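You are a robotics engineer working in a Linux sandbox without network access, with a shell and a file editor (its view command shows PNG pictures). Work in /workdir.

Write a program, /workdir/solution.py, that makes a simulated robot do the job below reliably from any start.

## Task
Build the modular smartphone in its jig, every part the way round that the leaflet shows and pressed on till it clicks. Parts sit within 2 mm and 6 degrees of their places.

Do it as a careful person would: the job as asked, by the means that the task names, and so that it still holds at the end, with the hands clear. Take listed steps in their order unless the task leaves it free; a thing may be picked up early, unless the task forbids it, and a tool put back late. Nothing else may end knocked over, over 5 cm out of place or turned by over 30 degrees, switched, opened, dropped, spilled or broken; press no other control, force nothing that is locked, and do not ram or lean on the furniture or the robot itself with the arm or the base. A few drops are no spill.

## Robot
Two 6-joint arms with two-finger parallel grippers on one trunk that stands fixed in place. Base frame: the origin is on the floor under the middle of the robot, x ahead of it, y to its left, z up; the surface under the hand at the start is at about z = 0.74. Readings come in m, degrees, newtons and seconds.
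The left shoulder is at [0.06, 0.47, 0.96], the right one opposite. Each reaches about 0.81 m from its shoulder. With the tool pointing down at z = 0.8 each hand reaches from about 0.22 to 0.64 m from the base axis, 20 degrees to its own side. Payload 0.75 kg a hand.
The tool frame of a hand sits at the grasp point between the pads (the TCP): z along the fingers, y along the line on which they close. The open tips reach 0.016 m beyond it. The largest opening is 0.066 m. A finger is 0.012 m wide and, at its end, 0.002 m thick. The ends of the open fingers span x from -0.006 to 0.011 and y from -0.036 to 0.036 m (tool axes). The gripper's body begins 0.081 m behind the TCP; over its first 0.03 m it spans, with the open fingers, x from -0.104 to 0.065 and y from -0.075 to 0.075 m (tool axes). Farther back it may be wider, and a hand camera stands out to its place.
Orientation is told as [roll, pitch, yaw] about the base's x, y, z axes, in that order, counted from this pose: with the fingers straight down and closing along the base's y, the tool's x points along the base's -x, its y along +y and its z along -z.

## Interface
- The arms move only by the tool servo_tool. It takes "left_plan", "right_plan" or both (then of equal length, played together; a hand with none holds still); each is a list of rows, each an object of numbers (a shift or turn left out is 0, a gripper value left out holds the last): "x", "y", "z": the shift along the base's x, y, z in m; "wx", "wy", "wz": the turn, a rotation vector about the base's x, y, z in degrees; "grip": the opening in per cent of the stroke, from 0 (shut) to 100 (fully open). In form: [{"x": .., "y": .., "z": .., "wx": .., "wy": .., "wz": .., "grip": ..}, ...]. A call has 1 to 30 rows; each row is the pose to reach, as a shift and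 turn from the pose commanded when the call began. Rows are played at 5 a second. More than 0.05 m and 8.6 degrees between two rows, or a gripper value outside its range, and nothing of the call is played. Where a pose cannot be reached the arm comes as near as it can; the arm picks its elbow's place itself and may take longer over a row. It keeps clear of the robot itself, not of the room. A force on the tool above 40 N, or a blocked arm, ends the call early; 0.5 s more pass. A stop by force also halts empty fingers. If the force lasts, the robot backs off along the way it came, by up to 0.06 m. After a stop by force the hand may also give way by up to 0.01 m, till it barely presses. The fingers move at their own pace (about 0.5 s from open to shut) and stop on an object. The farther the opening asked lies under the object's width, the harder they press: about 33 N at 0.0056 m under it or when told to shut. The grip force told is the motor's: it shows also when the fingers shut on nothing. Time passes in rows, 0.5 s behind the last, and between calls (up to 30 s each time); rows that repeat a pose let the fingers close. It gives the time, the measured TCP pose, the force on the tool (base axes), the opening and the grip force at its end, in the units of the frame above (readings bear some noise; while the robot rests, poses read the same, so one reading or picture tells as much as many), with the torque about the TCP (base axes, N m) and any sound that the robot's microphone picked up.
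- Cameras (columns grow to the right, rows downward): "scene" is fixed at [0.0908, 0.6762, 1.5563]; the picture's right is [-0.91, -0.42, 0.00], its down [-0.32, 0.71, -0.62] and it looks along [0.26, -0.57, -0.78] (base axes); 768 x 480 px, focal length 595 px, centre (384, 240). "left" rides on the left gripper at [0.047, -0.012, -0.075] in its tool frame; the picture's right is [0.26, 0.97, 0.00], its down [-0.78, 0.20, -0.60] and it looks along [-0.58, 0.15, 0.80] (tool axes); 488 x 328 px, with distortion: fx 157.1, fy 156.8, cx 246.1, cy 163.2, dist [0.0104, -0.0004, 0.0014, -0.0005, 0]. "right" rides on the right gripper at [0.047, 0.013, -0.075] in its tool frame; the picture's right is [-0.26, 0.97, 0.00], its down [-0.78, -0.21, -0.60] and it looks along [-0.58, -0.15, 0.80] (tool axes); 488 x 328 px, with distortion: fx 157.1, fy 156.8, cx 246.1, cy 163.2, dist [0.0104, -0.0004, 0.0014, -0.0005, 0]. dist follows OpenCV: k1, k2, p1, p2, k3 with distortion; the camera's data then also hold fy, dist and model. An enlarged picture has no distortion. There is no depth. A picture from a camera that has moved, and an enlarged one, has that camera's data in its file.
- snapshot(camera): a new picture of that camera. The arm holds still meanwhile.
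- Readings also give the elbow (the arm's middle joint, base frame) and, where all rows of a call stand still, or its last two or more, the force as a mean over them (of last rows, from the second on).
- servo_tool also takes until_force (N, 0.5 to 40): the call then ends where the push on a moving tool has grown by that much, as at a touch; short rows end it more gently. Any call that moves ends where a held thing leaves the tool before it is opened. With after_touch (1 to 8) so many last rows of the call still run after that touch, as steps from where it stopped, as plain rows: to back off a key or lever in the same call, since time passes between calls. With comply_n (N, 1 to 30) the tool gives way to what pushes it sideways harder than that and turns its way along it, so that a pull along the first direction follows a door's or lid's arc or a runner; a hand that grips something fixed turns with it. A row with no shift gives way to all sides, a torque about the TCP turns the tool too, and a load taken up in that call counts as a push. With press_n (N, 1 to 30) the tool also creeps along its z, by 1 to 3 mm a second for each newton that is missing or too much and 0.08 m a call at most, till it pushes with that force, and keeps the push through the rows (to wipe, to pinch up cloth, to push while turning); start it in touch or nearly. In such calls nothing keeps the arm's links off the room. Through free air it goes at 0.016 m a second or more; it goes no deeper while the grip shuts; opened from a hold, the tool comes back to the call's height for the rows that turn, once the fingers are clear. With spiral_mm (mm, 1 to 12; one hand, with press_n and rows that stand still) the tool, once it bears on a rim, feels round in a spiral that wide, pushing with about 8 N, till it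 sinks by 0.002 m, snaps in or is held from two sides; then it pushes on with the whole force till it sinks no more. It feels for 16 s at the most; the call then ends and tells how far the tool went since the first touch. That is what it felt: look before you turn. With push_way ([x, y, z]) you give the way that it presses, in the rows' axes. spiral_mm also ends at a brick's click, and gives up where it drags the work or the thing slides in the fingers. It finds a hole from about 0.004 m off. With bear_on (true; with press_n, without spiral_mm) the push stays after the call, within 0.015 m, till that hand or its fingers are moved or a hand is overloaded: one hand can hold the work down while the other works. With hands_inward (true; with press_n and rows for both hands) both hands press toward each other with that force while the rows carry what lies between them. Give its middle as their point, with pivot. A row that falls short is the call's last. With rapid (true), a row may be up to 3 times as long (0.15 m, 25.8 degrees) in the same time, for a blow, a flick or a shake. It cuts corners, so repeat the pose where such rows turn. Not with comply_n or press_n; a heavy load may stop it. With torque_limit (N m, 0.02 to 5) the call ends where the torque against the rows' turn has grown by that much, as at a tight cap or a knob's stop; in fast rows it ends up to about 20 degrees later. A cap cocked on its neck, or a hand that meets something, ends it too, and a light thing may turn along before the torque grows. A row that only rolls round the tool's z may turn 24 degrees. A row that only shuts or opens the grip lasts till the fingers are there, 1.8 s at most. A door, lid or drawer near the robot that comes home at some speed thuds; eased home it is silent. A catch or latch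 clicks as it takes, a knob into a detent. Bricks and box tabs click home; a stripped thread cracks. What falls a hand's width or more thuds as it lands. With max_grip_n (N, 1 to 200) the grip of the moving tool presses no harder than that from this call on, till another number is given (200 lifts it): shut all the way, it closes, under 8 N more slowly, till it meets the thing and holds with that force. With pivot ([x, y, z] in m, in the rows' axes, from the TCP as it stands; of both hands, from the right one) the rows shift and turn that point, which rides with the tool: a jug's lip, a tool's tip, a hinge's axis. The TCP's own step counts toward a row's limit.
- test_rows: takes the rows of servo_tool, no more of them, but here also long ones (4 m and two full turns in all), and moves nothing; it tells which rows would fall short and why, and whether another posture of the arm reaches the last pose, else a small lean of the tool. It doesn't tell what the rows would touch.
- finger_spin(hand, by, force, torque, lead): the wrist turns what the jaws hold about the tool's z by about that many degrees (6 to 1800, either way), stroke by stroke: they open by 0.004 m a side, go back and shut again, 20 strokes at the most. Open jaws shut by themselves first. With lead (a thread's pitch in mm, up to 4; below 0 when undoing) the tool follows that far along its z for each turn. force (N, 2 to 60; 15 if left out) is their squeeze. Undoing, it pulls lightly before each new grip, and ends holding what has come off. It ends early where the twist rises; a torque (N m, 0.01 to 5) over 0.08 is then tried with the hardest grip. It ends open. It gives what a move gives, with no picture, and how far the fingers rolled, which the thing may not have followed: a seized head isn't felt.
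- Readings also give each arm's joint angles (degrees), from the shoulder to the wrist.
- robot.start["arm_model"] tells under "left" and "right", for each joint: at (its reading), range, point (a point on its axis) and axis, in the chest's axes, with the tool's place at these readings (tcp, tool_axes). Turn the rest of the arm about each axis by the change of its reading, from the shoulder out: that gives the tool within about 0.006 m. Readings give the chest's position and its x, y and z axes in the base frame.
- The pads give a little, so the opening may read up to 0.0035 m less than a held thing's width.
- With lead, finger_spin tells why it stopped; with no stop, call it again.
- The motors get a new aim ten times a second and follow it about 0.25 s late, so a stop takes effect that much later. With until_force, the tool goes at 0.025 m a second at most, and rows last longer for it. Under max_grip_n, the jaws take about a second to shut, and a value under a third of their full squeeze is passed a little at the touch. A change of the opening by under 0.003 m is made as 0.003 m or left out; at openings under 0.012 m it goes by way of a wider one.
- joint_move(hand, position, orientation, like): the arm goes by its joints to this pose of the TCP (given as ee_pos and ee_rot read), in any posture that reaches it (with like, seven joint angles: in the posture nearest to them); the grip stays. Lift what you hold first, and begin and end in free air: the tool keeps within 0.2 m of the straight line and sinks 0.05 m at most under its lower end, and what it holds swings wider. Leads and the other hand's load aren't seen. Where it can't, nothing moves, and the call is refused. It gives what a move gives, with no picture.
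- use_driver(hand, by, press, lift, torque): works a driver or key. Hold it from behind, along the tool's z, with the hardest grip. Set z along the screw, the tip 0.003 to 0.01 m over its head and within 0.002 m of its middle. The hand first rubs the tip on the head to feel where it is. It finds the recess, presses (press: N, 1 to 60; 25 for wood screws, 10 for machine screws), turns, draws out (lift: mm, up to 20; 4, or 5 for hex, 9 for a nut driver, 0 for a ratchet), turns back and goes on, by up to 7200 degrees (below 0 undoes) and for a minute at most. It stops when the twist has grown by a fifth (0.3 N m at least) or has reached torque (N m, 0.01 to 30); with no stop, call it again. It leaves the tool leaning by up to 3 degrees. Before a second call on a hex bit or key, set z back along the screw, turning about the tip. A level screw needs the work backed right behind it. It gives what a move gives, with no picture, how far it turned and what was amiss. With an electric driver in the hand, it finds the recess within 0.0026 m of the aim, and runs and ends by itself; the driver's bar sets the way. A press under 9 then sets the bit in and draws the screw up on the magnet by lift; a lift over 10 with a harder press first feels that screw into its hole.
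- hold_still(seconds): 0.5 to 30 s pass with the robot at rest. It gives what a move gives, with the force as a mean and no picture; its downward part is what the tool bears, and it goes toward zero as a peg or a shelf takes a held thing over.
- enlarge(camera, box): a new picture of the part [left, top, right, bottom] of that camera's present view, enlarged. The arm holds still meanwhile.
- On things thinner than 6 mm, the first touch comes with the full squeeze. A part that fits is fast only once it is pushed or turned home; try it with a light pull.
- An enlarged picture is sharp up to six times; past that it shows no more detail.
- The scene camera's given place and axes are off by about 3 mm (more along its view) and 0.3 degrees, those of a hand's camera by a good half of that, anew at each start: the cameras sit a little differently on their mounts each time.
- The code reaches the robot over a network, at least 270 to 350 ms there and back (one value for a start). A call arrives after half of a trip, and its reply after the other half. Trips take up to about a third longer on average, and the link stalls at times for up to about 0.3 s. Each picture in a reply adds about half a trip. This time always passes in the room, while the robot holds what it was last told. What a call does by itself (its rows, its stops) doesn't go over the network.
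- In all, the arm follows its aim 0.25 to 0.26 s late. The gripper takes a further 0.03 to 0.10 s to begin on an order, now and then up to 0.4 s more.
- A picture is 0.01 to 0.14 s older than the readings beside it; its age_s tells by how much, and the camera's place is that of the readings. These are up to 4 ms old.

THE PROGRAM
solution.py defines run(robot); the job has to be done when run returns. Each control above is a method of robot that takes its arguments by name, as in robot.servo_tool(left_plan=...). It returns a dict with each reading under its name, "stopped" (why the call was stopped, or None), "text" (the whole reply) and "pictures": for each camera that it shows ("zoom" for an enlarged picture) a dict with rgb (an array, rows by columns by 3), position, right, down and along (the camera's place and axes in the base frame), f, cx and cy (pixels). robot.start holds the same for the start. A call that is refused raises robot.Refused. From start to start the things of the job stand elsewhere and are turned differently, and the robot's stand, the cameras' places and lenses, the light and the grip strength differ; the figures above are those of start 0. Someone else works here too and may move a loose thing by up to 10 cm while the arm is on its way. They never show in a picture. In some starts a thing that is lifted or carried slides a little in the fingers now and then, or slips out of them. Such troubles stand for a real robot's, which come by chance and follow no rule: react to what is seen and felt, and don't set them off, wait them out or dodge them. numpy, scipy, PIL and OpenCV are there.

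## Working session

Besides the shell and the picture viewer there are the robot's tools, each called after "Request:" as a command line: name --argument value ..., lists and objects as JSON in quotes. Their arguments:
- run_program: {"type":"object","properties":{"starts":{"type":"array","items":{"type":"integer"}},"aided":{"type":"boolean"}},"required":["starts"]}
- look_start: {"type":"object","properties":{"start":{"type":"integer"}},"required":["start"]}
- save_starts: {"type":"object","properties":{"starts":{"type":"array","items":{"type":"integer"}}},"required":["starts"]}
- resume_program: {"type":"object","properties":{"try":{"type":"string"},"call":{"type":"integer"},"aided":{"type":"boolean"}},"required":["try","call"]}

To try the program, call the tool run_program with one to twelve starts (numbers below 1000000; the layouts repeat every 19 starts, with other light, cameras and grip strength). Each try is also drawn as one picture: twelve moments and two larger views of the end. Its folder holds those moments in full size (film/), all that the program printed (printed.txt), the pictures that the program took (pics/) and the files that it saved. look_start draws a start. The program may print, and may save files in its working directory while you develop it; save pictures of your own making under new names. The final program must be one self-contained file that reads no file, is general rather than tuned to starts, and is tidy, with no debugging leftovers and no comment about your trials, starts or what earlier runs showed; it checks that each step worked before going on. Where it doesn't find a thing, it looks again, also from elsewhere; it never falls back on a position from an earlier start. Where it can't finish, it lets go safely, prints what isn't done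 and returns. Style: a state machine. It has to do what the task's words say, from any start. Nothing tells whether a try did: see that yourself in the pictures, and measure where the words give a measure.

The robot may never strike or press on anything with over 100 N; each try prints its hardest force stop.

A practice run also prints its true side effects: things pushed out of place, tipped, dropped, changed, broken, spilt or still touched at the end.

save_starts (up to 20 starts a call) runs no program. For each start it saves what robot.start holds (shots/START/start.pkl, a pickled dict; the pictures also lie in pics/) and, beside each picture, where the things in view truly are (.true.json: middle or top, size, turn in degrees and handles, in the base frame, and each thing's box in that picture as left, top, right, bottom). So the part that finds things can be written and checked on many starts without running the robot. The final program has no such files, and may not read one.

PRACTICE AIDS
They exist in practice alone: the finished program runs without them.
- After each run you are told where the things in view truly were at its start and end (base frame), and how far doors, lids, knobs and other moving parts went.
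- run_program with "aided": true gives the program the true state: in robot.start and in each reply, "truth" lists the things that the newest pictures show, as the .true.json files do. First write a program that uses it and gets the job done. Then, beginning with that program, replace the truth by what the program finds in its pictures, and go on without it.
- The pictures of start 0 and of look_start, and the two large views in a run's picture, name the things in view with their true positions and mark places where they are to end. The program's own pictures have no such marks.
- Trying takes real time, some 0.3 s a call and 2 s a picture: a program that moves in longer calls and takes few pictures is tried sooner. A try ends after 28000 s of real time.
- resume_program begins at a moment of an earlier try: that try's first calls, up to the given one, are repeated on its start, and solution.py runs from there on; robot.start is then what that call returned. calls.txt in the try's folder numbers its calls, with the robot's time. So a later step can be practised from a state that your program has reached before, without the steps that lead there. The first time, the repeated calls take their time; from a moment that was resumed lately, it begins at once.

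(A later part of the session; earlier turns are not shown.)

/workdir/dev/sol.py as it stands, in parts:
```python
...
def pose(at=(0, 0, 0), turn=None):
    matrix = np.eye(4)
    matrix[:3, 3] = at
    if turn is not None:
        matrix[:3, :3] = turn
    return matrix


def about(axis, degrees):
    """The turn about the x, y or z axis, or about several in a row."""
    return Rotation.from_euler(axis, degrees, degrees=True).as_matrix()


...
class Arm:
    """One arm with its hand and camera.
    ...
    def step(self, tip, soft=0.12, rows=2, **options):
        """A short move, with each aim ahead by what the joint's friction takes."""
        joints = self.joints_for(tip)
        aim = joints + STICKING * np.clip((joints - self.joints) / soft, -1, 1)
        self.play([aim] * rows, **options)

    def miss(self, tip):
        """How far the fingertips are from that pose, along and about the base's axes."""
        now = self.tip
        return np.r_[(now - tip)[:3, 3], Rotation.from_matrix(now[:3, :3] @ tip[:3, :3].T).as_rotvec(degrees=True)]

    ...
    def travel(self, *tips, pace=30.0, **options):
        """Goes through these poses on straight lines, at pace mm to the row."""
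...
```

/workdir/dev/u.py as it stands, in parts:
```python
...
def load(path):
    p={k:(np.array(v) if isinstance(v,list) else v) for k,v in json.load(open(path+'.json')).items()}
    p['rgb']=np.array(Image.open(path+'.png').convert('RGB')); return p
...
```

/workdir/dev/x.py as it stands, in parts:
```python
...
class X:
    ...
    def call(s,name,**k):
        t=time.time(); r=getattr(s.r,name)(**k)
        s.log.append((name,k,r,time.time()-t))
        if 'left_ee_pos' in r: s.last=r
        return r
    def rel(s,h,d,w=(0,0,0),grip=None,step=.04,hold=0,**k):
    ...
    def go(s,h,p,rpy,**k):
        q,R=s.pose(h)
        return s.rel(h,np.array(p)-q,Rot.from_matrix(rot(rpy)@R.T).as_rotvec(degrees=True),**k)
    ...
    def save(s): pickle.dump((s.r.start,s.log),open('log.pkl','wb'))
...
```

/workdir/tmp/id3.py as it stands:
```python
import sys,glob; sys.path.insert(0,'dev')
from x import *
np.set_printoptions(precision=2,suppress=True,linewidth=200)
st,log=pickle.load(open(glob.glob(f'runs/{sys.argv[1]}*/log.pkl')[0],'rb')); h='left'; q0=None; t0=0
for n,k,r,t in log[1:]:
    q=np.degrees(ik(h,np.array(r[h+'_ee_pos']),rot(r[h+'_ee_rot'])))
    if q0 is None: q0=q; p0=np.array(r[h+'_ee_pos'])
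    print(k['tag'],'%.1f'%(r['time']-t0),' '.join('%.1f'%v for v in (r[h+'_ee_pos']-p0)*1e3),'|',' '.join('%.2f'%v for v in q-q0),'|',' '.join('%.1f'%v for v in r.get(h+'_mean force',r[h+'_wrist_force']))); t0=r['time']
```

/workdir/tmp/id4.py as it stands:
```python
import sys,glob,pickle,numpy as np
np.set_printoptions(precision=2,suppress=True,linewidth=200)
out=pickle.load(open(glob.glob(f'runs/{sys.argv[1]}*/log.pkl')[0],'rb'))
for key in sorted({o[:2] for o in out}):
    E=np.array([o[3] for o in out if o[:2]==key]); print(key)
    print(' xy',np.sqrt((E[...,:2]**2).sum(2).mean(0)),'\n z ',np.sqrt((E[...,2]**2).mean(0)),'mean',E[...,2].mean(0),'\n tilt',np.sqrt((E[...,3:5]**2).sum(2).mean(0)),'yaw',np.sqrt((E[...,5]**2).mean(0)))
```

```bash
cd /workdir; python tmp/id3.py 013 | sed -n '24,48p;60,68p;136,151p'; python - <<'E'
import pickle,glob
st,log=pickle.load(open(glob.glob('runs/013*/log.pkl')[0],'rb'))
print(log[28][2]['text'][:700]); print(log[28][3],log[29][3])
E
```

```text
- 1.3 0.4 0.6 -2.2 | 0.11 0.19 0.12 -0.07 -0.24 0.24 | 0.8 0.2 0.4
- 25.9 0.4 0.6 -2.2 | 0.11 0.19 0.12 -0.07 -0.24 0.24 | 0.0 0.0 -0.0
- 25.8 0.4 0.6 -2.2 | 0.11 0.19 0.12 -0.07 -0.24 0.24 | -0.0 0.1 -0.0
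x.05 25.9 0.4 0.6 -2.2 | 0.11 0.19 0.12 -0.07 -0.24 0.24 | -0.0 0.0 -0.0
- 1.2 0.4 0.5 -2.1 | 0.10 0.19 0.10 -0.07 -0.22 0.23 | -1.2 1.4 -0.1
- 25.9 1.1 -0.2 -1.9 | 0.10 0.36 -0.24 -0.07 -0.05 0.22 | -0.9 0.9 0.0
- 25.9 1.1 -0.3 -2.1 | 0.09 0.39 -0.24 -0.07 -0.07 0.22 | -0.3 0.3 0.1
x.05 25.8 1.1 -0.3 -2.4 | 0.09 0.41 -0.22 -0.07 -0.12 0.22 | -0.2 0.1 0.1
- 1.3 1.1 -0.3 -2.4 | 0.09 0.41 -0.22 -0.07 -0.12 0.22 | 0.1 -0.3 -0.2
- 25.9 1.2 -0.3 -2.4 | 0.10 0.43 -0.24 -0.07 -0.11 0.22 | -0.0 0.0 0.0
- 25.8 1.2 -0.3 -2.5 | 0.10 0.43 -0.24 -0.07 -0.12 0.22 | -0.1 0.0 -0.0
x.05 25.9 1.2 -0.3 -2.5 | 0.10 0.43 -0.24 -0.07 -0.12 0.22 | -0.0 -0.0 -0.1
- 1.2 0.9 -0.1 -2.4 | 0.09 0.45 -0.29 -0.06 0.05 0.21 | -1.3 1.8 -0.1
- 25.9 1.6 -1.1 -1.8 | 0.06 0.54 -0.56 -0.07 0.10 0.19 | -1.1 1.0 -0.1
- 25.9 1.7 -1.3 -1.9 | 0.05 0.58 -0.62 -0.07 0.11 0.18 | -0.3 0.2 0.1
x.05 26.0 1.7 -1.3 -2.1 | 0.05 0.60 -0.61 -0.07 0.08 0.18 | -0.2 0.1 0.1
- 1.3 1.6 -1.3 -2.0 | 0.04 0.58 -0.59 -0.07 0.09 0.17 | -2.8 0.7 0.3
- 25.8 2.3 -1.6 -1.7 | 0.07 0.69 -0.85 -0.07 0.23 0.20 | -0.8 0.7 -0.0
- 25.9 2.3 -1.6 -1.9 | 0.07 0.70 -0.83 -0.07 0.20 0.20 | -0.2 0.2 0.1
x.05 25.8 2.3 -1.6 -2.1 | 0.07 0.72 -0.81 -0.07 0.17 0.20 | -0.1 0.1 0.1
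- 1.3 2.3 -1.5 -2.1 | 0.08 0.71 -0.79 -0.07 0.16 0.21 | 0.4 0.2 0.8
- 25.9 2.3 -1.5 -2.2 | 0.08 0.71 -0.78 -0.07 0.15 0.21 | 0.0 0.1 0.0
- 25.9 2.3 -1.5 -2.2 | 0.08 0.71 -0.78 -0.07 0.15 0.21 | 0.0 0.0 0.0
x.05 25.9 2.3 -1.5 -2.2 | 0.08 0.71 -0.78 -0.07 0.15 0.21 | 0.0 0.0 0.0
- 1.2 2.3 -1.5 -2.2 | 0.08 0.71 -0.78 -0.07 0.15 0.21 | 0.0 -0.3 0.0
- 1.2 2.6 -1.6 -1.8 | 0.10 0.74 -0.91 -0.07 0.25 0.22 | 1.8 -1.3 0.4
- 25.9 1.9 -1.1 -2.5 | 0.11 0.68 -0.66 -0.14 0.13 0.26 | 0.9 -0.8 0.1
- 25.9 1.7 -1.0 -2.5 | 0.10 0.64 -0.59 -0.14 0.10 0.26 | 0.2 -0.3 -0.0
loop 25.8 1.7 -1.0 -2.4 | 0.10 0.63 -0.60 -0.14 0.12 0.26 | 0.1 -0.1 -0.1
- 1.3 1.6 -1.0 -1.8 | 0.06 0.71 -0.86 -0.06 0.51 0.18 | -1.4 1.3 0.4
- 25.8 3.0 -1.0 -1.6 | 0.18 0.70 -0.89 -0.07 0.26 0.30 | -0.5 0.3 0.1
- 25.9 3.2 -0.8 -1.8 | 0.21 0.72 -0.88 -0.07 0.23 0.34 | -0.2 0.0 0.1
loop 25.9 3.3 -0.7 -2.0 | 0.23 0.74 -0.87 -0.07 0.20 0.36 | -0.1 0.0 0.1
- 1.3 3.2 -0.6 -1.5 | 0.23 0.77 -1.02 -0.06 0.47 0.35 | -1.7 1.2 0.1
- 1.3 2.9 -1.4 -2.8 | 0.14 0.83 -0.86 -0.07 0.11 0.26 | -0.3 0.5 0.1
- 25.9 2.9 -1.4 -2.8 | 0.14 0.83 -0.86 -0.07 0.11 0.26 | -0.0 0.0 -0.0
- 25.8 2.9 -1.4 -2.8 | 0.14 0.83 -0.86 -0.07 0.11 0.26 | -0.0 0.1 0.0
comply 25.9 2.9 -1.4 -2.8 | 0.14 0.83 -0.86 -0.07 0.11 0.26 | -0.0 0.0 0.0
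- 1.8 2.7 -1.7 -2.8 | 0.15 0.84 -0.89 -0.22 0.13 0.33 | -0.0 -0.4 0.3
- 25.9 3.4 -1.4 -2.5 | 0.23 0.88 -1.01 -0.22 0.21 0.31 | -0.3 -0.0 0.0
- 25.8 3.7 -1.1 -2.7 | 0.32 0.85 -0.93 -0.30 0.09 0.42 | 0.0 -0.1 -0.1
grip 25.9 3.8 -1.0 -2.7 | 0.33 0.86 -0.93 -0.30 0.09 0.44 | -0.0 0.0 0.0
- 1.6 4.4 -0.4 -2.6 | 0.32 0.85 -0.93 0.00 0.09 0.42 | -0.4 0.8 -0.1
- 25.9 3.9 -0.8 -3.0 | 0.21 0.90 -0.95 0.08 0.11 0.28 | 0.2 0.1 0.2
- 25.9 3.7 -1.3 -2.9 | 0.12 0.88 -0.93 0.15 0.04 0.17 | 0.1 0.1 0.0
grip 25.8 3.7 -1.3 -3.0 | 0.12 0.89 -0.92 0.15 0.03 0.17 | 0.0 0.1 0.0
- 1.7 2.3 -0.2 -2.9 | 0.13 0.87 -0.92 0.10 0.54 0.19 | -1.3 1.3 -0.1
- 25.9 3.8 -1.3 -2.4 | 0.19 0.95 -1.16 0.01 0.35 0.18 | -0.9 0.8 0.0
- 25.9 3.8 -1.1 -2.6 | 0.23 0.99 -1.19 -0.06 0.41 0.25 | 0.1 -0.1 0.1
grip 25.8 3.8 -1.1 -2.7 | 0.23 1.00 -1.18 -0.06 0.40 0.25 | -0.1 -0.0 -0.0
time: 553.7
left_ee_pos: [0.4159, 0.1444, 0.8774]
left_ee_rot: [-0.1, 0.2, -0.2]
left_wrist_force: [-1.2, 1.4, -0.1]
left_wrist_torque: [-0.01, -0.02, -0.07]
left_grip_width: 0.066
left_grasp_force: 0.1
left_joint angles: [42.4, 30.6, 0.0, 81.0, 0.3, 68.6, 42.0]
left_elbow: [0.211, 0.332, 1.1881]
right_ee_pos: [0.2709, -0.0998, 1.0774]
right_ee_rot: [-1.3, 0.7, 0.3]
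right_wrist_force: [0.5, -0.9, 0.0]
right_wrist_torque: [0.0, 0.01, 0.0]
right_grip_width: 0.066
right_grasp_force: 0.1
right_joint angles: [60.4, 14.8, 0.0, 67.1, 0.0, 99.6, 60.0]
right_elbow: [0.126, -0.3529, 1.2351]
left joints allow a turn about the tool's z of: [210.0, -130.0]
chest position: [0.0001, -0.0, 0.9601]
chest axe
0.8316953182220459 10.307842016220093
```

```bash
cd /workdir; cat > solution.py <<'E'
import sys; sys.path.insert(0,'/workdir/dev')
from x import *
def run(robot):
    x=X(robot)
    try: body(x,robot)
    finally: x.save()
def body(x,robot):
    x.go('left',[.42,.14,.88],[0,0,0])
    def S(tag,n,rows,**k):
        for i in range(n):
            x.call('servo_tool',left_plan=rows,**k); x.log[-1][1]['tag']=tag
    L=[{'z':.012}]*2+[{'z':0}]*4
    S('plain',14,L)
    S('comply',14,L,comply_n=30)
    S('uf',14,L,until_force=40)
    S('torque',14,L,torque_limit=5)
    S('many',14,[{'z':.012-.0006*i} for i in range(20)]+[{'z':0}]*4)
    S('plain',14,L)
    p=x.last['left_ee_pos'];o=x.last['left_ee_rot']
    for i in range(10):
        x.rel('left',[0,0,.02]); x.log[-1][1]['tag']='-'
        x.call('joint_move',hand='left',position=p,orientation=o); x.log[-1][1]['tag']='joint'
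E
cat > tmp/id5.py <<'E'
import sys,glob,itertools; sys.path.insert(0,'dev')
from x import *
np.set_printoptions(precision=2,suppress=True,linewidth=200)
st,log=pickle.load(open(glob.glob(f'runs/{sys.argv[1]}*/log.pkl')[0],'rb')); h='left'
log=[l for l in log[1:] if l[1]['tag']!='-']
for tag,g in itertools.groupby(log,lambda l:l[1]['tag']):
    g=list(g); P=np.array([np.r_[np.array(r[h+'_ee_pos'])*1e3,r[h+'_ee_rot'],r.get(h+'_mean force',r[h+'_wrist_force'])] for n,k,r,t in g])
    print(tag,'dt %.1f real %.2f'%(g[-1][2]['time']-g[-2][2]['time'],g[-1][3]),'sd of diff/1.41',np.diff(P[2:],axis=0).std(0)/1.41)
    for j in range(3): print('   ',P[:,j]-[420,140,880][j])
E
```

```text
(no output)
```

Request:
run_program --starts '[3]' --aided true

```text
start 3: the program ran to its end; ended at 256 s after 105 calls; force stops 0; side effects: none; picture: runs/014_start3/film.png
truly, at the start (base frame, m): slim black battery middle [0.3, -0.275, 0.743], turned -71.0 degrees; green logic board middle [0.445, 0.375, 0.754], turned -75.0 degrees; blue socket board middle [0.316, 0.336, 0.755], turned -75.0 degrees; large silver camera middle [0.319, -0.009, 0.755], turned -86.0 degrees; gold camera middle [0.366, 0.416, 0.755], turned -75.0 degrees; small red camera middle [0.323, -0.069, 0.755], turned -86.0 degrees; grey earpiece middle [0.377, 0.357, 0.754], turned -75.0 degrees; black speaker box middle [0.407, -0.118, 0.755], turned -86.0 degrees; white card reader middle [0.351, 0.474, 0.754], turned -75.0 degrees; purple headphone module middle [0.333, -0.129, 0.755], turned -86.0 degrees; copper vibration module middle [0.434, 0.434, 0.754], turned -75.0 degrees; chip shield middle [0.419, 0.492, 0.754], turned -75.0 degrees; amber flex strip middle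 [0.261, -0.074, 0.755], turned -86.0 degrees; orange back shell middle [0.3, 0.146, 0.751], turned -73.0 degrees; black lens bezel middle [0.29, 0.432, 0.754], turned -75.0 degrees; smartphone frame middle [0.423, 0.14, 0.757], turned -90.0 degrees
truly, at the end (base frame, m): slim black battery middle [0.3, -0.275, 0.743], turned -71.0 degrees; green logic board middle [0.445, 0.375, 0.754], turned -75.0 degrees; blue socket board middle [0.316, 0.336, 0.755], turned -75.0 degrees; large silver camera middle [0.319, -0.009, 0.755], turned -86.0 degrees; gold camera middle [0.366, 0.416, 0.755], turned -75.0 degrees; small red camera middle [0.323, -0.069, 0.755], turned -86.0 degrees; grey earpiece middle [0.377, 0.357, 0.754], turned -75.0 degrees; black speaker box middle [0.407, -0.118, 0.755], turned -86.0 degrees; white card reader middle [0.351, 0.474, 0.754], turned -75.0 degrees; purple headphone module middle [0.333, -0.129, 0.755], turned -86.0 degrees; copper vibration module middle [0.434, 0.434, 0.754], turned -75.0 degrees; chip shield middle [0.419, 0.492, 0.754], turned -75.0 degrees; amber flex strip middle [0.261, -0.074, 0.755], turned -86.0 degrees; orange back shell middle [0.3, 0.146, 0.751], turned -73.0 degrees; black lens bezel middle [0.29, 0.432, 0.754], turned -75.0 degrees; smartphone frame middle [0.423, 0.14, 0.757], turned -90.0 degrees
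```

```bash
cd /workdir; python tmp/id5.py 014
```

```text
plain dt 2.0 real 1.07 sd of diff/1.41 [0.64 0.61 0.9  0.07 0.07 0.   0.68 0.52 0.25]
    [-3.1 -2.3 -1.4 -1.3 -1.1 -1.9 -2.2 -1.7 -1.6 -0.3  0.  -2.3 -1.4 -1.3]
    [ 2.   1.1  0.7  0.6  0.6  1.3  1.6  1.2  1.4 -0.2 -0.1  2.   1.3  1.3]
    [ 2.6  3.5  4.1  3.8  3.5  1.9  1.4  2.2  3.1  4.2  3.  -0.1  1.3  1.1]
comply dt 2.1 real 0.96 sd of diff/1.41 [0.09 0.07 0.07 0.02 0.04 0.   0.19 0.23 0.15]
    [-1.3 -1.  -1.  -1.4 -1.4 -1.3 -1.3 -1.3 -1.3 -1.3 -1.3 -1.2 -1.2 -1.2]
    [1.3 0.8 0.9 1.2 1.2 1.2 1.2 1.2 1.2 1.2 1.2 1.2 1.1 1.1]
    [1.3 1.9 1.9 1.7 1.6 1.7 1.6 1.7 1.6 1.6 1.5 1.6 1.7 1.6]
uf dt 2.6 real 1.26 sd of diff/1.41 [0.52 0.5  0.82 0.09 0.11 0.   0.5  0.64 0.41]
    [-2.  -1.5 -1.1 -1.7 -1.8 -1.6 -1.3 -1.5 -2.1 -1.5 -0.1 -0.7  0.  -1.4]
    [1.7 1.4 1.2 1.7 1.8 1.7 1.4 1.6 2.3 1.5 0.5 1.  0.3 1.8]
    [-0.1  1.3  1.1  0.4  0.4  0.4  0.2  0.4 -1.   0.8  2.4  0.9  2.1  0.4]
torque dt 2.1 real 1.06 sd of diff/1.41 [0.57 0.46 0.76 0.1  0.09 0.   0.73 0.74 0.33]
    [-2.1 -2.  -2.2 -1.3 -0.7 -0.7 -0.3  0.1 -1.6 -1.3 -0.8  0.  -1.3 -1.7]
    [2.4 2.3 2.4 1.7 1.  1.1 1.  0.7 2.1 1.8 1.3 0.7 1.4 2.1]
    [-0.8 -1.  -1.   0.4  1.4  1.6  2.6  2.6  0.1  0.3  0.5  1.8  0.8  0.8]
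many dt 5.6 real 3.34 sd of diff/1.41 [0.21 0.19 0.31 0.06 0.05 0.   0.47 0.6  0.25]
    [-1.2 -1.1 -1.4 -0.8 -1.3 -1.5 -1.2 -1.  -1.2 -0.9 -1.  -0.9 -0.7 -0.9]
    [1.6 1.3 1.4 0.9 1.4 1.6 1.4 1.3 1.3 1.1 1.2 1.1 0.8 1.1]
    [0.4 0.8 1.1 1.9 1.4 1.  1.8 1.5 2.  2.  1.9 2.3 2.1 2.1]
plain dt 2.1 real 1.17 sd of diff/1.41 [0.57 0.55 0.8  0.1  0.12 0.   1.08 1.02 0.37]
    [-0.1 -0.6 -1.6 -1.8 -1.9 -1.1 -0.5 -0.1 -1.2 -1.7 -2.8 -1.  -1.2 -1.1]
    [0.2 1.  1.6 1.8 1.9 1.1 0.8 0.2 1.2 1.5 2.7 1.  1.1 1.1]
    [ 2.7  1.8  0.1 -0.1 -0.2  1.   2.1  3.6  1.1  0.3  0.5  2.   1.9  2. ]
joint dt 2.2 real 0.80 sd of diff/1.41 [0.27 0.28 0.4  0.05 0.04 0.02 0.4  0.47 0.88]
    [-2.1 -2.1 -2.2 -2.3 -1.9 -2.2 -1.9 -2.5 -2.  -2.3]
    [2.  1.6 1.9 2.1 1.6 2.2 1.8 2.2 1.9 2.1]
    [-1.5 -1.6 -1.8 -2.  -1.9 -2.6 -2.1 -3.1 -2.4 -2.7]
```

```bash
cd /workdir
cat > solution.py <<'E'
import sys; sys.path.insert(0,'/workdir/dev')
from sol import *
import pickle
DOWN=np.diag([-1.,1,-1])
def run(robot):
    a=Arm(robot,'left'); rng=np.random.default_rng(0); out=[]; log=[]
    play=a.play
    def logged(aims,*r,**k):
        b=(a.joints,a.lead); play(aims,*r,**k); log.append((b,aims,a.joints,a.lead,a.force,a.reply['time']))
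    a.play=logged
    for soft,rows in((.12,2),(.04,2),(.04,3)):
        for k in range(6):
            x,y=[(420,140),(330,450),(480,100)][k%3]
            T=pose((x,y,830),about('z',rng.uniform(-60,60))@DOWN)
            a.travel(pose((0,0,40))@T); e=[a.miss(pose((0,0,40))@T)]
            a.travel(pose((0,0,10))@T,pace=10,comply_n=30); e.append(a.miss(pose((0,0,10))@T))
            for z in (10,10,5,2,0,0,0,0):
                G=pose((0,0,z))@T; a.step(G,soft,rows,comply_n=30); e.append(a.miss(G))
            out.append((soft,rows,k,np.array(e)))
    pickle.dump(out,open('log.pkl','wb'));pickle.dump(log,open('log2.pkl','wb'))
E
```

```text
(no output)
```

Request:
run_program --starts '[3]' --aided true

```text
start 3: the program ran to its end; ended at 283 s after 180 calls; force stops 0; side effects: none; picture: runs/015_start3/film.png
truly, at the start (base frame, m): slim black battery middle [0.3, -0.275, 0.743], turned -71.0 degrees; green logic board middle [0.445, 0.375, 0.754], turned -75.0 degrees; blue socket board middle [0.316, 0.336, 0.755], turned -75.0 degrees; large silver camera middle [0.319, -0.009, 0.755], turned -86.0 degrees; gold camera middle [0.366, 0.416, 0.755], turned -75.0 degrees; small red camera middle [0.323, -0.069, 0.755], turned -86.0 degrees; grey earpiece middle [0.377, 0.357, 0.754], turned -75.0 degrees; black speaker box middle [0.407, -0.118, 0.755], turned -86.0 degrees; white card reader middle [0.351, 0.474, 0.754], turned -75.0 degrees; purple headphone module middle [0.333, -0.129, 0.755], turned -86.0 degrees; copper vibration module middle [0.434, 0.434, 0.754], turned -75.0 degrees; chip shield middle [0.419, 0.492, 0.754], turned -75.0 degrees; amber flex strip middle [0.261, -0.074, 0.755], turned -86.0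 degrees; orange back shell middle [0.3, 0.146, 0.751], turned -73.0 degrees; black lens bezel middle [0.29, 0.432, 0.754], turned -75.0 degrees; smartphone frame middle [0.423, 0.14, 0.757], turned -90.0 degrees
truly, at the end (base frame, m): slim black battery middle [0.3, -0.275, 0.743], turned -71.0 degrees; green logic board middle [0.445, 0.375, 0.754], turned -75.0 degrees; blue socket board middle [0.316, 0.336, 0.755], turned -75.0 degrees; large silver camera middle [0.319, -0.009, 0.755], turned -86.0 degrees; gold camera middle [0.366, 0.416, 0.755], turned -75.0 degrees; small red camera middle [0.323, -0.069, 0.755], turned -86.0 degrees; grey earpiece middle [0.377, 0.357, 0.754], turned -75.0 degrees; black speaker box middle [0.407, -0.118, 0.755], turned -86.0 degrees; white card reader middle [0.351, 0.474, 0.754], turned -75.0 degrees; purple headphone module middle [0.333, -0.129, 0.755], turned -86.0 degrees; copper vibration module middle [0.434, 0.434, 0.754], turned -75.0 degrees; chip shield middle [0.419, 0.492, 0.754], turned -75.0 degrees; amber flex strip middle [0.261, -0.074, 0.755], turned -86.0 degrees; orange back shell middle [0.3, 0.146, 0.751], turned -73.0 degrees; black lens bezel middle [0.29, 0.432, 0.754], turned -75.0 degrees; smartphone frame middle [0.423, 0.14, 0.757], turned -90.0 degrees
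```

```bash
cd /workdir; python tmp/id4.py 015; cat > tmp/id6.py <<'E'
import sys,glob,pickle,numpy as np
np.set_printoptions(precision=2,suppress=True,linewidth=200)
log=pickle.load(open(glob.glob(f'runs/{sys.argv[1]}*/log2.pkl')[0],'rb'))
for (q0,l0),aims,q,l,F,t in log[int(sys.argv[2]):int(sys.argv[3])]:
    print('dc',aims[-1]-q0-l0,'dq',q-q0,'lead',l,F)
E
python tmp/id6.py 015 70 100
```

```text
(0.04, 2)
 xy [4.88 3.34 1.6  1.79 1.22 1.11 0.84 0.94 1.1  1.18] 
 z  [6.4  7.17 1.65 1.32 1.43 1.18 0.59 1.28 0.46 0.54] mean [-1.09  6.73 -0.27 -0.28  0.65  0.28 -0.11 -0.65 -0.25 -0.3 ] 
 tilt [1.23 0.87 0.35 0.35 0.29 0.28 0.2  0.24 0.28 0.27] yaw [0.31 0.22 0.29 0.28 0.18 0.13 0.27 0.11 0.13 0.2 ]
(0.04, 3)
 xy [4.81 2.64 1.33 1.78 1.09 1.   0.93 1.35 1.69 1.32] 
 z  [6.08 4.89 2.   1.67 0.68 1.71 1.57 0.97 1.33 0.74] mean [-2.57  1.29  1.16  0.4   0.59  0.52  0.79  0.46 -0.38 -0.6 ] 
 tilt [2.13 0.36 0.37 0.43 0.31 0.3  0.27 0.39 0.33 0.35] yaw [0.56 0.36 0.23 0.13 0.16 0.18 0.13 0.29 0.27 0.25]
(0.12, 2)
 xy [6.04 3.43 1.53 1.18 1.38 1.26 1.   1.52 1.29 1.45] 
 z  [5.37 6.8  1.23 1.2  1.02 1.21 1.16 0.93 0.73 0.98] mean [-0.5   6.23 -0.28 -0.3  -0.24  0.8   0.52 -0.08 -0.46 -0.78] 
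 tilt [1.14 0.95 0.33 0.29 0.38 0.34 0.32 0.39 0.32 0.35] yaw [0.47 0.16 0.16 0.16 0.13 0.13 0.16 0.12 0.17 0.17]
dc [ 38.22 -39.16  50.86  -0.   -11.16  24.03] dq [ 37.94 -40.68  50.29  -0.95  -9.83  23.77] lead [ 0.13 -0.5   0.3  -0.15 -0.12  0.4 ] [ 2.9 -1.5 -0.6]
dc [ 0.3   5.75  2.6   0.98 -7.62 -0.49] dq [ 0.1   4.83  2.57  1.12 -7.32 -0.17] lead [ 0.13  0.5   0.3   0.15 -0.12  0.08] [ 0.3 -0.6  1.7]
dc [ 0.33  0.43  0.33 -0.58 -0.41  0.4 ] dq [ 0.33  0.17  0.72 -0.49 -0.88 -0.03] lead [ 0.13  0.63  0.1  -0.05  0.08  0.46] [-0.3  0.3  2.1]
dc [-0.14  0.13 -0.8   0.4   0.51  0.06] dq [ 0.03  0.27  0.01  0.27  0.55 -0.05] lead [-0.05  0.49 -0.5   0.12  0.08  0.48] [-3.5 -0.2  0.8]
dc [-0.1   0.77  0.15 -0.33 -1.4   0.08] dq [-0.05  0.86 -0.11 -0.47 -0.97  0.18] lead [-0.1   0.45 -0.25  0.05 -0.24  0.39] [-2.7 -0.1  1. ]
dc [ 0.17  0.42  0.8   0.51 -0.79 -0.51] dq [ 0.05  0.29  0.09  0.58 -1.06  0.14] lead [ 0.02  0.54  0.38  0.06 -0.05 -0.26] [ 0.3 -0.9  1.5]
dc [-0.15  0.36  0.21 -0.39 -0.38 -0.29] dq [-0.    0.5   0.08  0.02 -0.22 -0.72] lead [-0.13  0.45  0.41 -0.25 -0.16 -0.2 ] [ 1.1 -0.4  2.1]
dc [ 0.01 -1.05  0.11 -0.1  -0.04  1.17] dq [ 0.03 -0.31  0.16 -0.49 -0.06  0.68] lead [-0.14 -0.39  0.33 -0.01 -0.13  0.35] [ 4.  -0.4 -2.2]
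dc [-0.05  1.11  0.03  0.44  0.05 -0.85] dq [-0.03  0.23  0.2   0.21 -0.1  -0.08] lead [-0.15  0.49  0.15  0.19  0.01 -0.41] [-0.9 -0.7  0.1]
dc [-0.   -0.68 -0.6   0.04  0.18  0.1 ] dq [ 0.07 -0.05  0.03  0.17  0.2   0.15] lead [-0.18 -0.15 -0.39  0.05 -0.01 -0.43] [-1.6  0.5 -1.4]
dc [-37.17  47.67 -86.86  -0.15  39.46 -14.69] dq [-37.1   47.37 -85.4    0.32  38.33 -14.89] lead [-0.13  0.5  -0.3   0.15  0.12 -0.4 ] [-7.2  6.3  0.2]
dc [-0.12  0.95  1.79 -0.57 -3.63  0.17] dq [-0.    0.99  0.7  -0.32 -3.32  0.04] lead [-0.13  0.5   0.3  -0.15 -0.12 -0.27] [ 1.1 -0.1  1.8]
dc [-0.24  0.45  0.8  -0.09 -0.19 -0.4 ] dq [-0.1   0.38  0.99 -0.45 -0.39 -0.02] lead [-0.2   0.54  0.2   0.03 -0.02 -0.52] [ 1.  -0.3  1.7]
dc [-0.07  0.04 -0.7   0.48  0.34 -0.12] dq [-0.1   0.04  0.06  0.44 -0.23 -0.18] lead [-0.15  0.52 -0.43  0.11  0.32 -0.43] [ 3.3 -2.4  1. ]
dc [-0.02  0.29  0.92 -0.34 -0.73 -0.03] dq [-0.04 -0.03  0.73 -0.15 -0.41 -0.01] lead [-0.14  0.67  0.1  -0.08 -0.06 -0.43] [ 1.6 -0.5  1.7]
dc [ 0.09  0.34 -0.68  0.3  -0.37 -0.03] dq [-0.03  0.75 -0.31  0.28 -0.14 -0.09] lead [-0.02  0.38 -0.28  0.05 -0.2  -0.38] [-4.   3.2  1. ]
dc [ 0.09 -1.    0.78 -0.4  -0.36  0.64] dq [ 0.02  0.01 -0.04 -0.28 -0.12  0.17] lead [ 0.06 -0.56  0.42 -0.11 -0.28  0.09] [ 1.3 -1.7 -0.2]
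dc [-0.05 -0.06  0.12  0.34 -0.16 -0.64] dq [-0.01 -0.09  0.42  0.08 -0.54 -0.03] lead [ 0.02 -0.52  0.21  0.15 -0.01 -0.46] [ 5.8 -5.1  0.4]
dc [ 0.04 -0.02 -0.69 -0.15  0.35 -0.06] dq [-0.02  0.01 -0.28  0.07  0.48 -0.33] lead [ 0.08 -0.53 -0.25 -0.07 -0.01 -0.29] [-0.1 -0.3 -1.5]
dc [ 0.07 -0.03  0.65 -0.15 -0.37  0.91] dq [ 0.02  0.04  0.08 -0.5  -0.34  0.73] lead [ 0.12 -0.55  0.32  0.05 -0.08  0.2 ] [ 2.3 -1.8 -0.6]
dc [ -1.14 -18.45  26.31   0.38  -7.54 -48.71] dq [ -1.36 -17.67  24.47   1.93  -5.77 -49.13] lead [-0.13 -0.5   0.3   0.15 -0.12 -0.4 ] [ 5.2 -4.2 -1.4]
dc [ 0.47  1.43  4.08 -1.64 -6.21  1.01] dq [-0.03  0.01  4.47 -1.31 -6.29  0.08] lead [ 0.13  0.5   0.3  -0.15 -0.12  0.4 ] [ 1.6 -1.8  1. ]
dc [ 0.37  0.92 -0.69 -0.18 -0.04  0.54] dq [ 0.04  0.5   0.12 -0.24 -0.43  0.23] lead [ 0.3   0.7  -0.4  -0.1   0.08  0.55] [-2.7  2.1  0.6]
dc [ 0.17  0.22 -0.1   0.3   0.44  0.15] dq [ 0.25  0.16 -0.02  0.07  0.26  0.63] lead [ 0.17  0.63 -0.39  0.13  0.18  0.24] [-1.8  1.4  0.4]
dc [ 0.04  0.54  0.82 -0.21 -0.9  -0.96] dq [ 0.11  0.75  0.05 -0.13 -0.51 -0.14] lead [ 0.1   0.46  0.34  0.06 -0.16 -0.49] [ 0.9 -0.6  1.7]
dc [-0.22  0.22  0.21  0.21 -0.48 -0.09] dq [ 0.02 -0.03  0.39  0.01 -0.46 -0.19] lead [-0.13  0.6   0.23  0.21 -0.15 -0.4 ] [ 0.5 -0.1  1.7]
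dc [-0.04  0.27 -0.45  0.06 -0.32  0.41] dq [-0.02  0.36 -0.   -0.   -0.36 -0.02] lead [-0.14  0.51 -0.21  0.21 -0.11  0.03] [-2.5  2.7  1.1]
dc [ 0.04 -0.33  0.01  0.06  0.19  0.19] dq [ 0.03  0.06 -0.11 -0.03  0.35  0.04] lead [-0.13  0.12 -0.09  0.22 -0.08  0.18] [-1.6  2.1 -0.3]
dc [-0.05 -0.67  0.48  0.07 -0.37 -0.41] dq [ 0.02  0.03 -0.01  0.34 -0.09 -0.02] lead [-0.17 -0.54  0.35  0.05 -0.24 -0.21] [-0.2  0.2 -0.9]
dc [-0.04 -0.04  0.05 -0.4  -0.12  0.25] dq [-0.03 -0.04  0.01 -0.2  -0.28 -0.04] lead [-0.16 -0.52  0.35 -0.15 -0.1   0.08] [ 1.9 -2.   0.7]
```

```bash
cd /workdir; cat > solution.py <<'E'
import sys; sys.path.insert(0,'/workdir/dev')
from x import *
def run(robot):
    x=X(robot)
    try: body(x,robot)
    finally: x.save()
def body(x,robot):
    x.go('left',[.42,.14,.88],[0,0,0])
    E={'x':.010,'y':.0,'z':.012,'wz':3,'wx':1}
    def probe(tag):
        x.call('servo_tool',left_plan=[E]*2+[{'z':0}]*4,comply_n=30); x.log[-1][1]['tag']=tag
    def S(tag,seq,**k):
        for rows in seq:
            x.call('servo_tool',left_plan=rows,**k); x.log[-1][1]['tag']='-'; probe(tag)
    for i in range(5): probe('probe')
    S('c x.5',[[{'x':.0005}]*2]*12,comply_n=30)
    S('c +-2',[[{'x':.002*s}]*2 for s in(1,-1)]*5,comply_n=30)
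    S('c wy.3',[[{'wy':.3}]*2]*8,comply_n=30)
    S('p +-2',[[{'x':.002*s}]*2 for s in(1,-1)]*5)
    for i in range(12):
        x.call('servo_tool',left_plan=[E]*2+[{'x':-.0005}]*4,comply_n=30); x.log[-1][1]['tag']='long x-.5'
    S('c z-1',[[{'z':-.001}]*2]*10,comply_n=30)
E
```

```text
(no output)
```

Request:
run_program --starts '[3]' --aided true

```text
start 3: the program ran to its end; ended at 203 s after 118 calls; force stops 0; side effects: none; picture: runs/016_start3/film.png
truly, at the start (base frame, m): slim black battery middle [0.3, -0.275, 0.743], turned -71.0 degrees; green logic board middle [0.445, 0.375, 0.754], turned -75.0 degrees; blue socket board middle [0.316, 0.336, 0.755], turned -75.0 degrees; large silver camera middle [0.319, -0.009, 0.755], turned -86.0 degrees; gold camera middle [0.366, 0.416, 0.755], turned -75.0 degrees; small red camera middle [0.323, -0.069, 0.755], turned -86.0 degrees; grey earpiece middle [0.377, 0.357, 0.754], turned -75.0 degrees; black speaker box middle [0.407, -0.118, 0.755], turned -86.0 degrees; white card reader middle [0.351, 0.474, 0.754], turned -75.0 degrees; purple headphone module middle [0.333, -0.129, 0.755], turned -86.0 degrees; copper vibration module middle [0.434, 0.434, 0.754], turned -75.0 degrees; chip shield middle [0.419, 0.492, 0.754], turned -75.0 degrees; amber flex strip middle [0.261, -0.074, 0.755], turned -86.0 degrees; orange back shell middle [0.3, 0.146, 0.751], turned -73.0 degrees; black lens bezel middle [0.29, 0.432, 0.754], turned -75.0 degrees; smartphone frame middle [0.423, 0.14, 0.757], turned -90.0 degrees
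truly, at the end (base frame, m): slim black battery middle [0.3, -0.275, 0.743], turned -71.0 degrees; green logic board middle [0.445, 0.375, 0.754], turned -75.0 degrees; blue socket board middle [0.316, 0.336, 0.755], turned -75.0 degrees; large silver camera middle [0.319, -0.009, 0.755], turned -86.0 degrees; gold camera middle [0.366, 0.416, 0.755], turned -75.0 degrees; small red camera middle [0.323, -0.069, 0.755], turned -86.0 degrees; grey earpiece middle [0.377, 0.357, 0.754], turned -75.0 degrees; black speaker box middle [0.407, -0.118, 0.755], turned -86.0 degrees; white card reader middle [0.351, 0.474, 0.754], turned -75.0 degrees; purple headphone module middle [0.333, -0.129, 0.755], turned -86.0 degrees; copper vibration module middle [0.434, 0.434, 0.754], turned -75.0 degrees; chip shield middle [0.419, 0.492, 0.754], turned -75.0 degrees; amber flex strip middle [0.261, -0.074, 0.755], turned -86.0 degrees; orange back shell middle [0.3, 0.146, 0.751], turned -73.0 degrees; black lens bezel middle [0.29, 0.432, 0.754], turned -75.0 degrees; smartphone frame middle [0.423, 0.14, 0.757], turned -90.0 degrees
```

```bash
cd /workdir; sed -i 's/    for j in range(3): print.*/    for j in range(6): print("   ",P[:,j]-[420,140,880,0,0,0][j])/' tmp/id5.py; python tmp/id5.py 016 | cut -c1-100
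```

```text
probe dt 2.1 real 1.18 sd of diff/1.41 [0.18 0.53 0.82 0.   0.14 0.18 0.09 0.21 0.14]
    [-1.5 -2.1 -1.1 -1.3 -1. ]
    [4.3 4.6 5.4 4.9 5.9]
    [-3.  -4.3 -4.5 -3.6 -5. ]
    [0.  0.1 0.2 0.3 0.4]
    [0.3 0.4 0.2 0.4 0.2]
    [0.4 0.5 0.7 0.5 0.8]
c x.5 dt 3.3 real 1.16 sd of diff/1.41 [0.53 0.87 0.93 0.18 0.14 0.16 0.29 0.09 0.09]
    [-1.8  0.  -0.3  1.1  0.9  1.8  1.2  2.2  3.1  2.9  4.3  4. ]
    [4.6 5.4 4.1 5.6 4.  5.2 4.1 4.  5.4 4.  5.1 4.1]
    [-4.4 -3.7 -3.2 -5.  -3.1 -4.6 -4.9 -3.9 -5.1 -3.7 -4.6 -3.5]
    [0.1 0.2 0.1 0.2 0.  0.4 0.1 0.1 0.4 0.1 0.4 0.2]
    [0.4 0.1 0.3 0.1 0.3 0.2 0.4 0.5 0.2 0.4 0.2 0.4]
    [0.4 0.6 0.5 0.7 0.5 0.6 0.3 0.4 0.7 0.5 0.7 0.4]
c +-2 dt 3.3 real 1.13 sd of diff/1.41 [1.44 0.72 1.72 0.12 0.16 0.13 0.64 0.7  0.35]
    [7.4 4.3 6.  4.6 6.5 5.  6.2 4.9 7.3 3.7]
    [5.  4.8 4.1 5.7 4.5 6.3 6.1 6.  5.5 5.5]
    [-3.6 -5.8 -3.7 -7.2 -4.1 -6.9 -5.6 -6.  -4.6 -7.8]
    [0.2 0.2 0.1 0.3 0.2 0.5 0.3 0.2 0.3 0.2]
    [0.  0.5 0.4 0.4 0.3 0.3 0.3 0.5 0.2 0.7]
    [0.6 0.7 0.6 0.6 0.5 0.6 0.4 0.8 0.7 0.6]
c wy.3 dt 3.3 real 1.14 sd of diff/1.41 [0.61 0.65 0.83 0.19 0.1  0.15 0.27 0.25 0.09]
    [4.7 4.  3.7 3.5 3.6 5.4 5.  4.4]
    [5.7 4.5 4.4 4.  4.3 5.3 5.9 4.3]
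    [-5.7 -3.3 -4.8 -4.1 -4.6 -4.2 -5.8 -3.9]
    [0.4 0.1 0.1 0.2 0.2 0.3 0.6 0.1]
    [0.7 0.9 1.3 1.6 1.8 1.9 2.4 2.8]
    [0.5 0.4 0.4 0.5 0.4 0.7 0.9 0.6]
p +-2 dt 3.3 real 1.17 sd of diff/1.41 [1.77 0.78 2.24 0.04 0.22 0.1  0.7  0.49 0.56]
    [7.  4.4 6.  3.8 6.4 3.  5.7 3.5 5.9 4.2]
    [5.  6.3 4.1 6.2 5.8 7.6 6.7 6.9 6.3 7.1]
    [-4.8 -6.8 -3.6 -8.1 -4.6 -7.6 -4.4 -6.3 -4.2 -7.7]
    [0.4 0.6 0.4 0.5 0.5 0.5 0.4 0.4 0.4 0.4]
    [2.5 2.8 2.8 3.  2.6 3.  2.6 2.9 2.7 2.8]
    [0.8 0.7 0.5 0.6 0.7 0.5 0.7 0.6 0.8 0.8]
long x-.5 dt 2.1 real 1.05 sd of diff/1.41 [0.33 0.39 0.44 0.12 0.07 0.08 0.29 0.4  0.23]
    [ 4.8  3.3  2.4  2.6  2.3  1.1  1.   0.7  0.7 -0.3 -1.3 -1.9]
    [6.8 6.3 6.3 7.  6.7 7.1 6.9 7.1 7.  6.3 7.1 6.2]
    [-5.1 -5.6 -7.8 -7.9 -7.  -7.7 -7.5 -7.9 -7.4 -6.6 -7.5 -7. ]
    [0.6 0.3 0.2 0.4 0.3 0.6 0.5 0.4 0.4 0.5 0.5 0.2]
    [2.7 3.  3.1 3.  3.1 3.  2.9 2.8 2.8 2.9 2.9 3.1]
    [0.7 0.7 0.6 0.6 0.7 0.8 0.8 0.8 0.8 0.5 0.5 0.6]
c z-1 dt 3.3 real 1.13 sd of diff/1.41 [0.5  0.61 0.72 0.09 0.19 0.15 0.27 0.19 0.19]
    [-1.6 -0.6 -1.2 -0.9 -2.1 -2.  -1.7 -1.7 -2.3 -1.1]
    [6.1 6.7 5.8 6.6 5.7 5.4 6.3 5.1 5.3 6.5]
    [ -5.9  -6.2  -5.9  -7.4  -7.7  -9.  -10.5  -9.4 -11.7 -13. ]
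    [0.3 0.5 0.2 0.3 0.1 0.1 0.2 0.1 0.1 0.3]
    [3.  2.6 2.8 2.5 2.7 2.7 2.5 2.7 2.9 2.4]
    [0.6 0.8 0.8 0.7 0.5 0.6 0.8 0.6 0.3 0.6]
```

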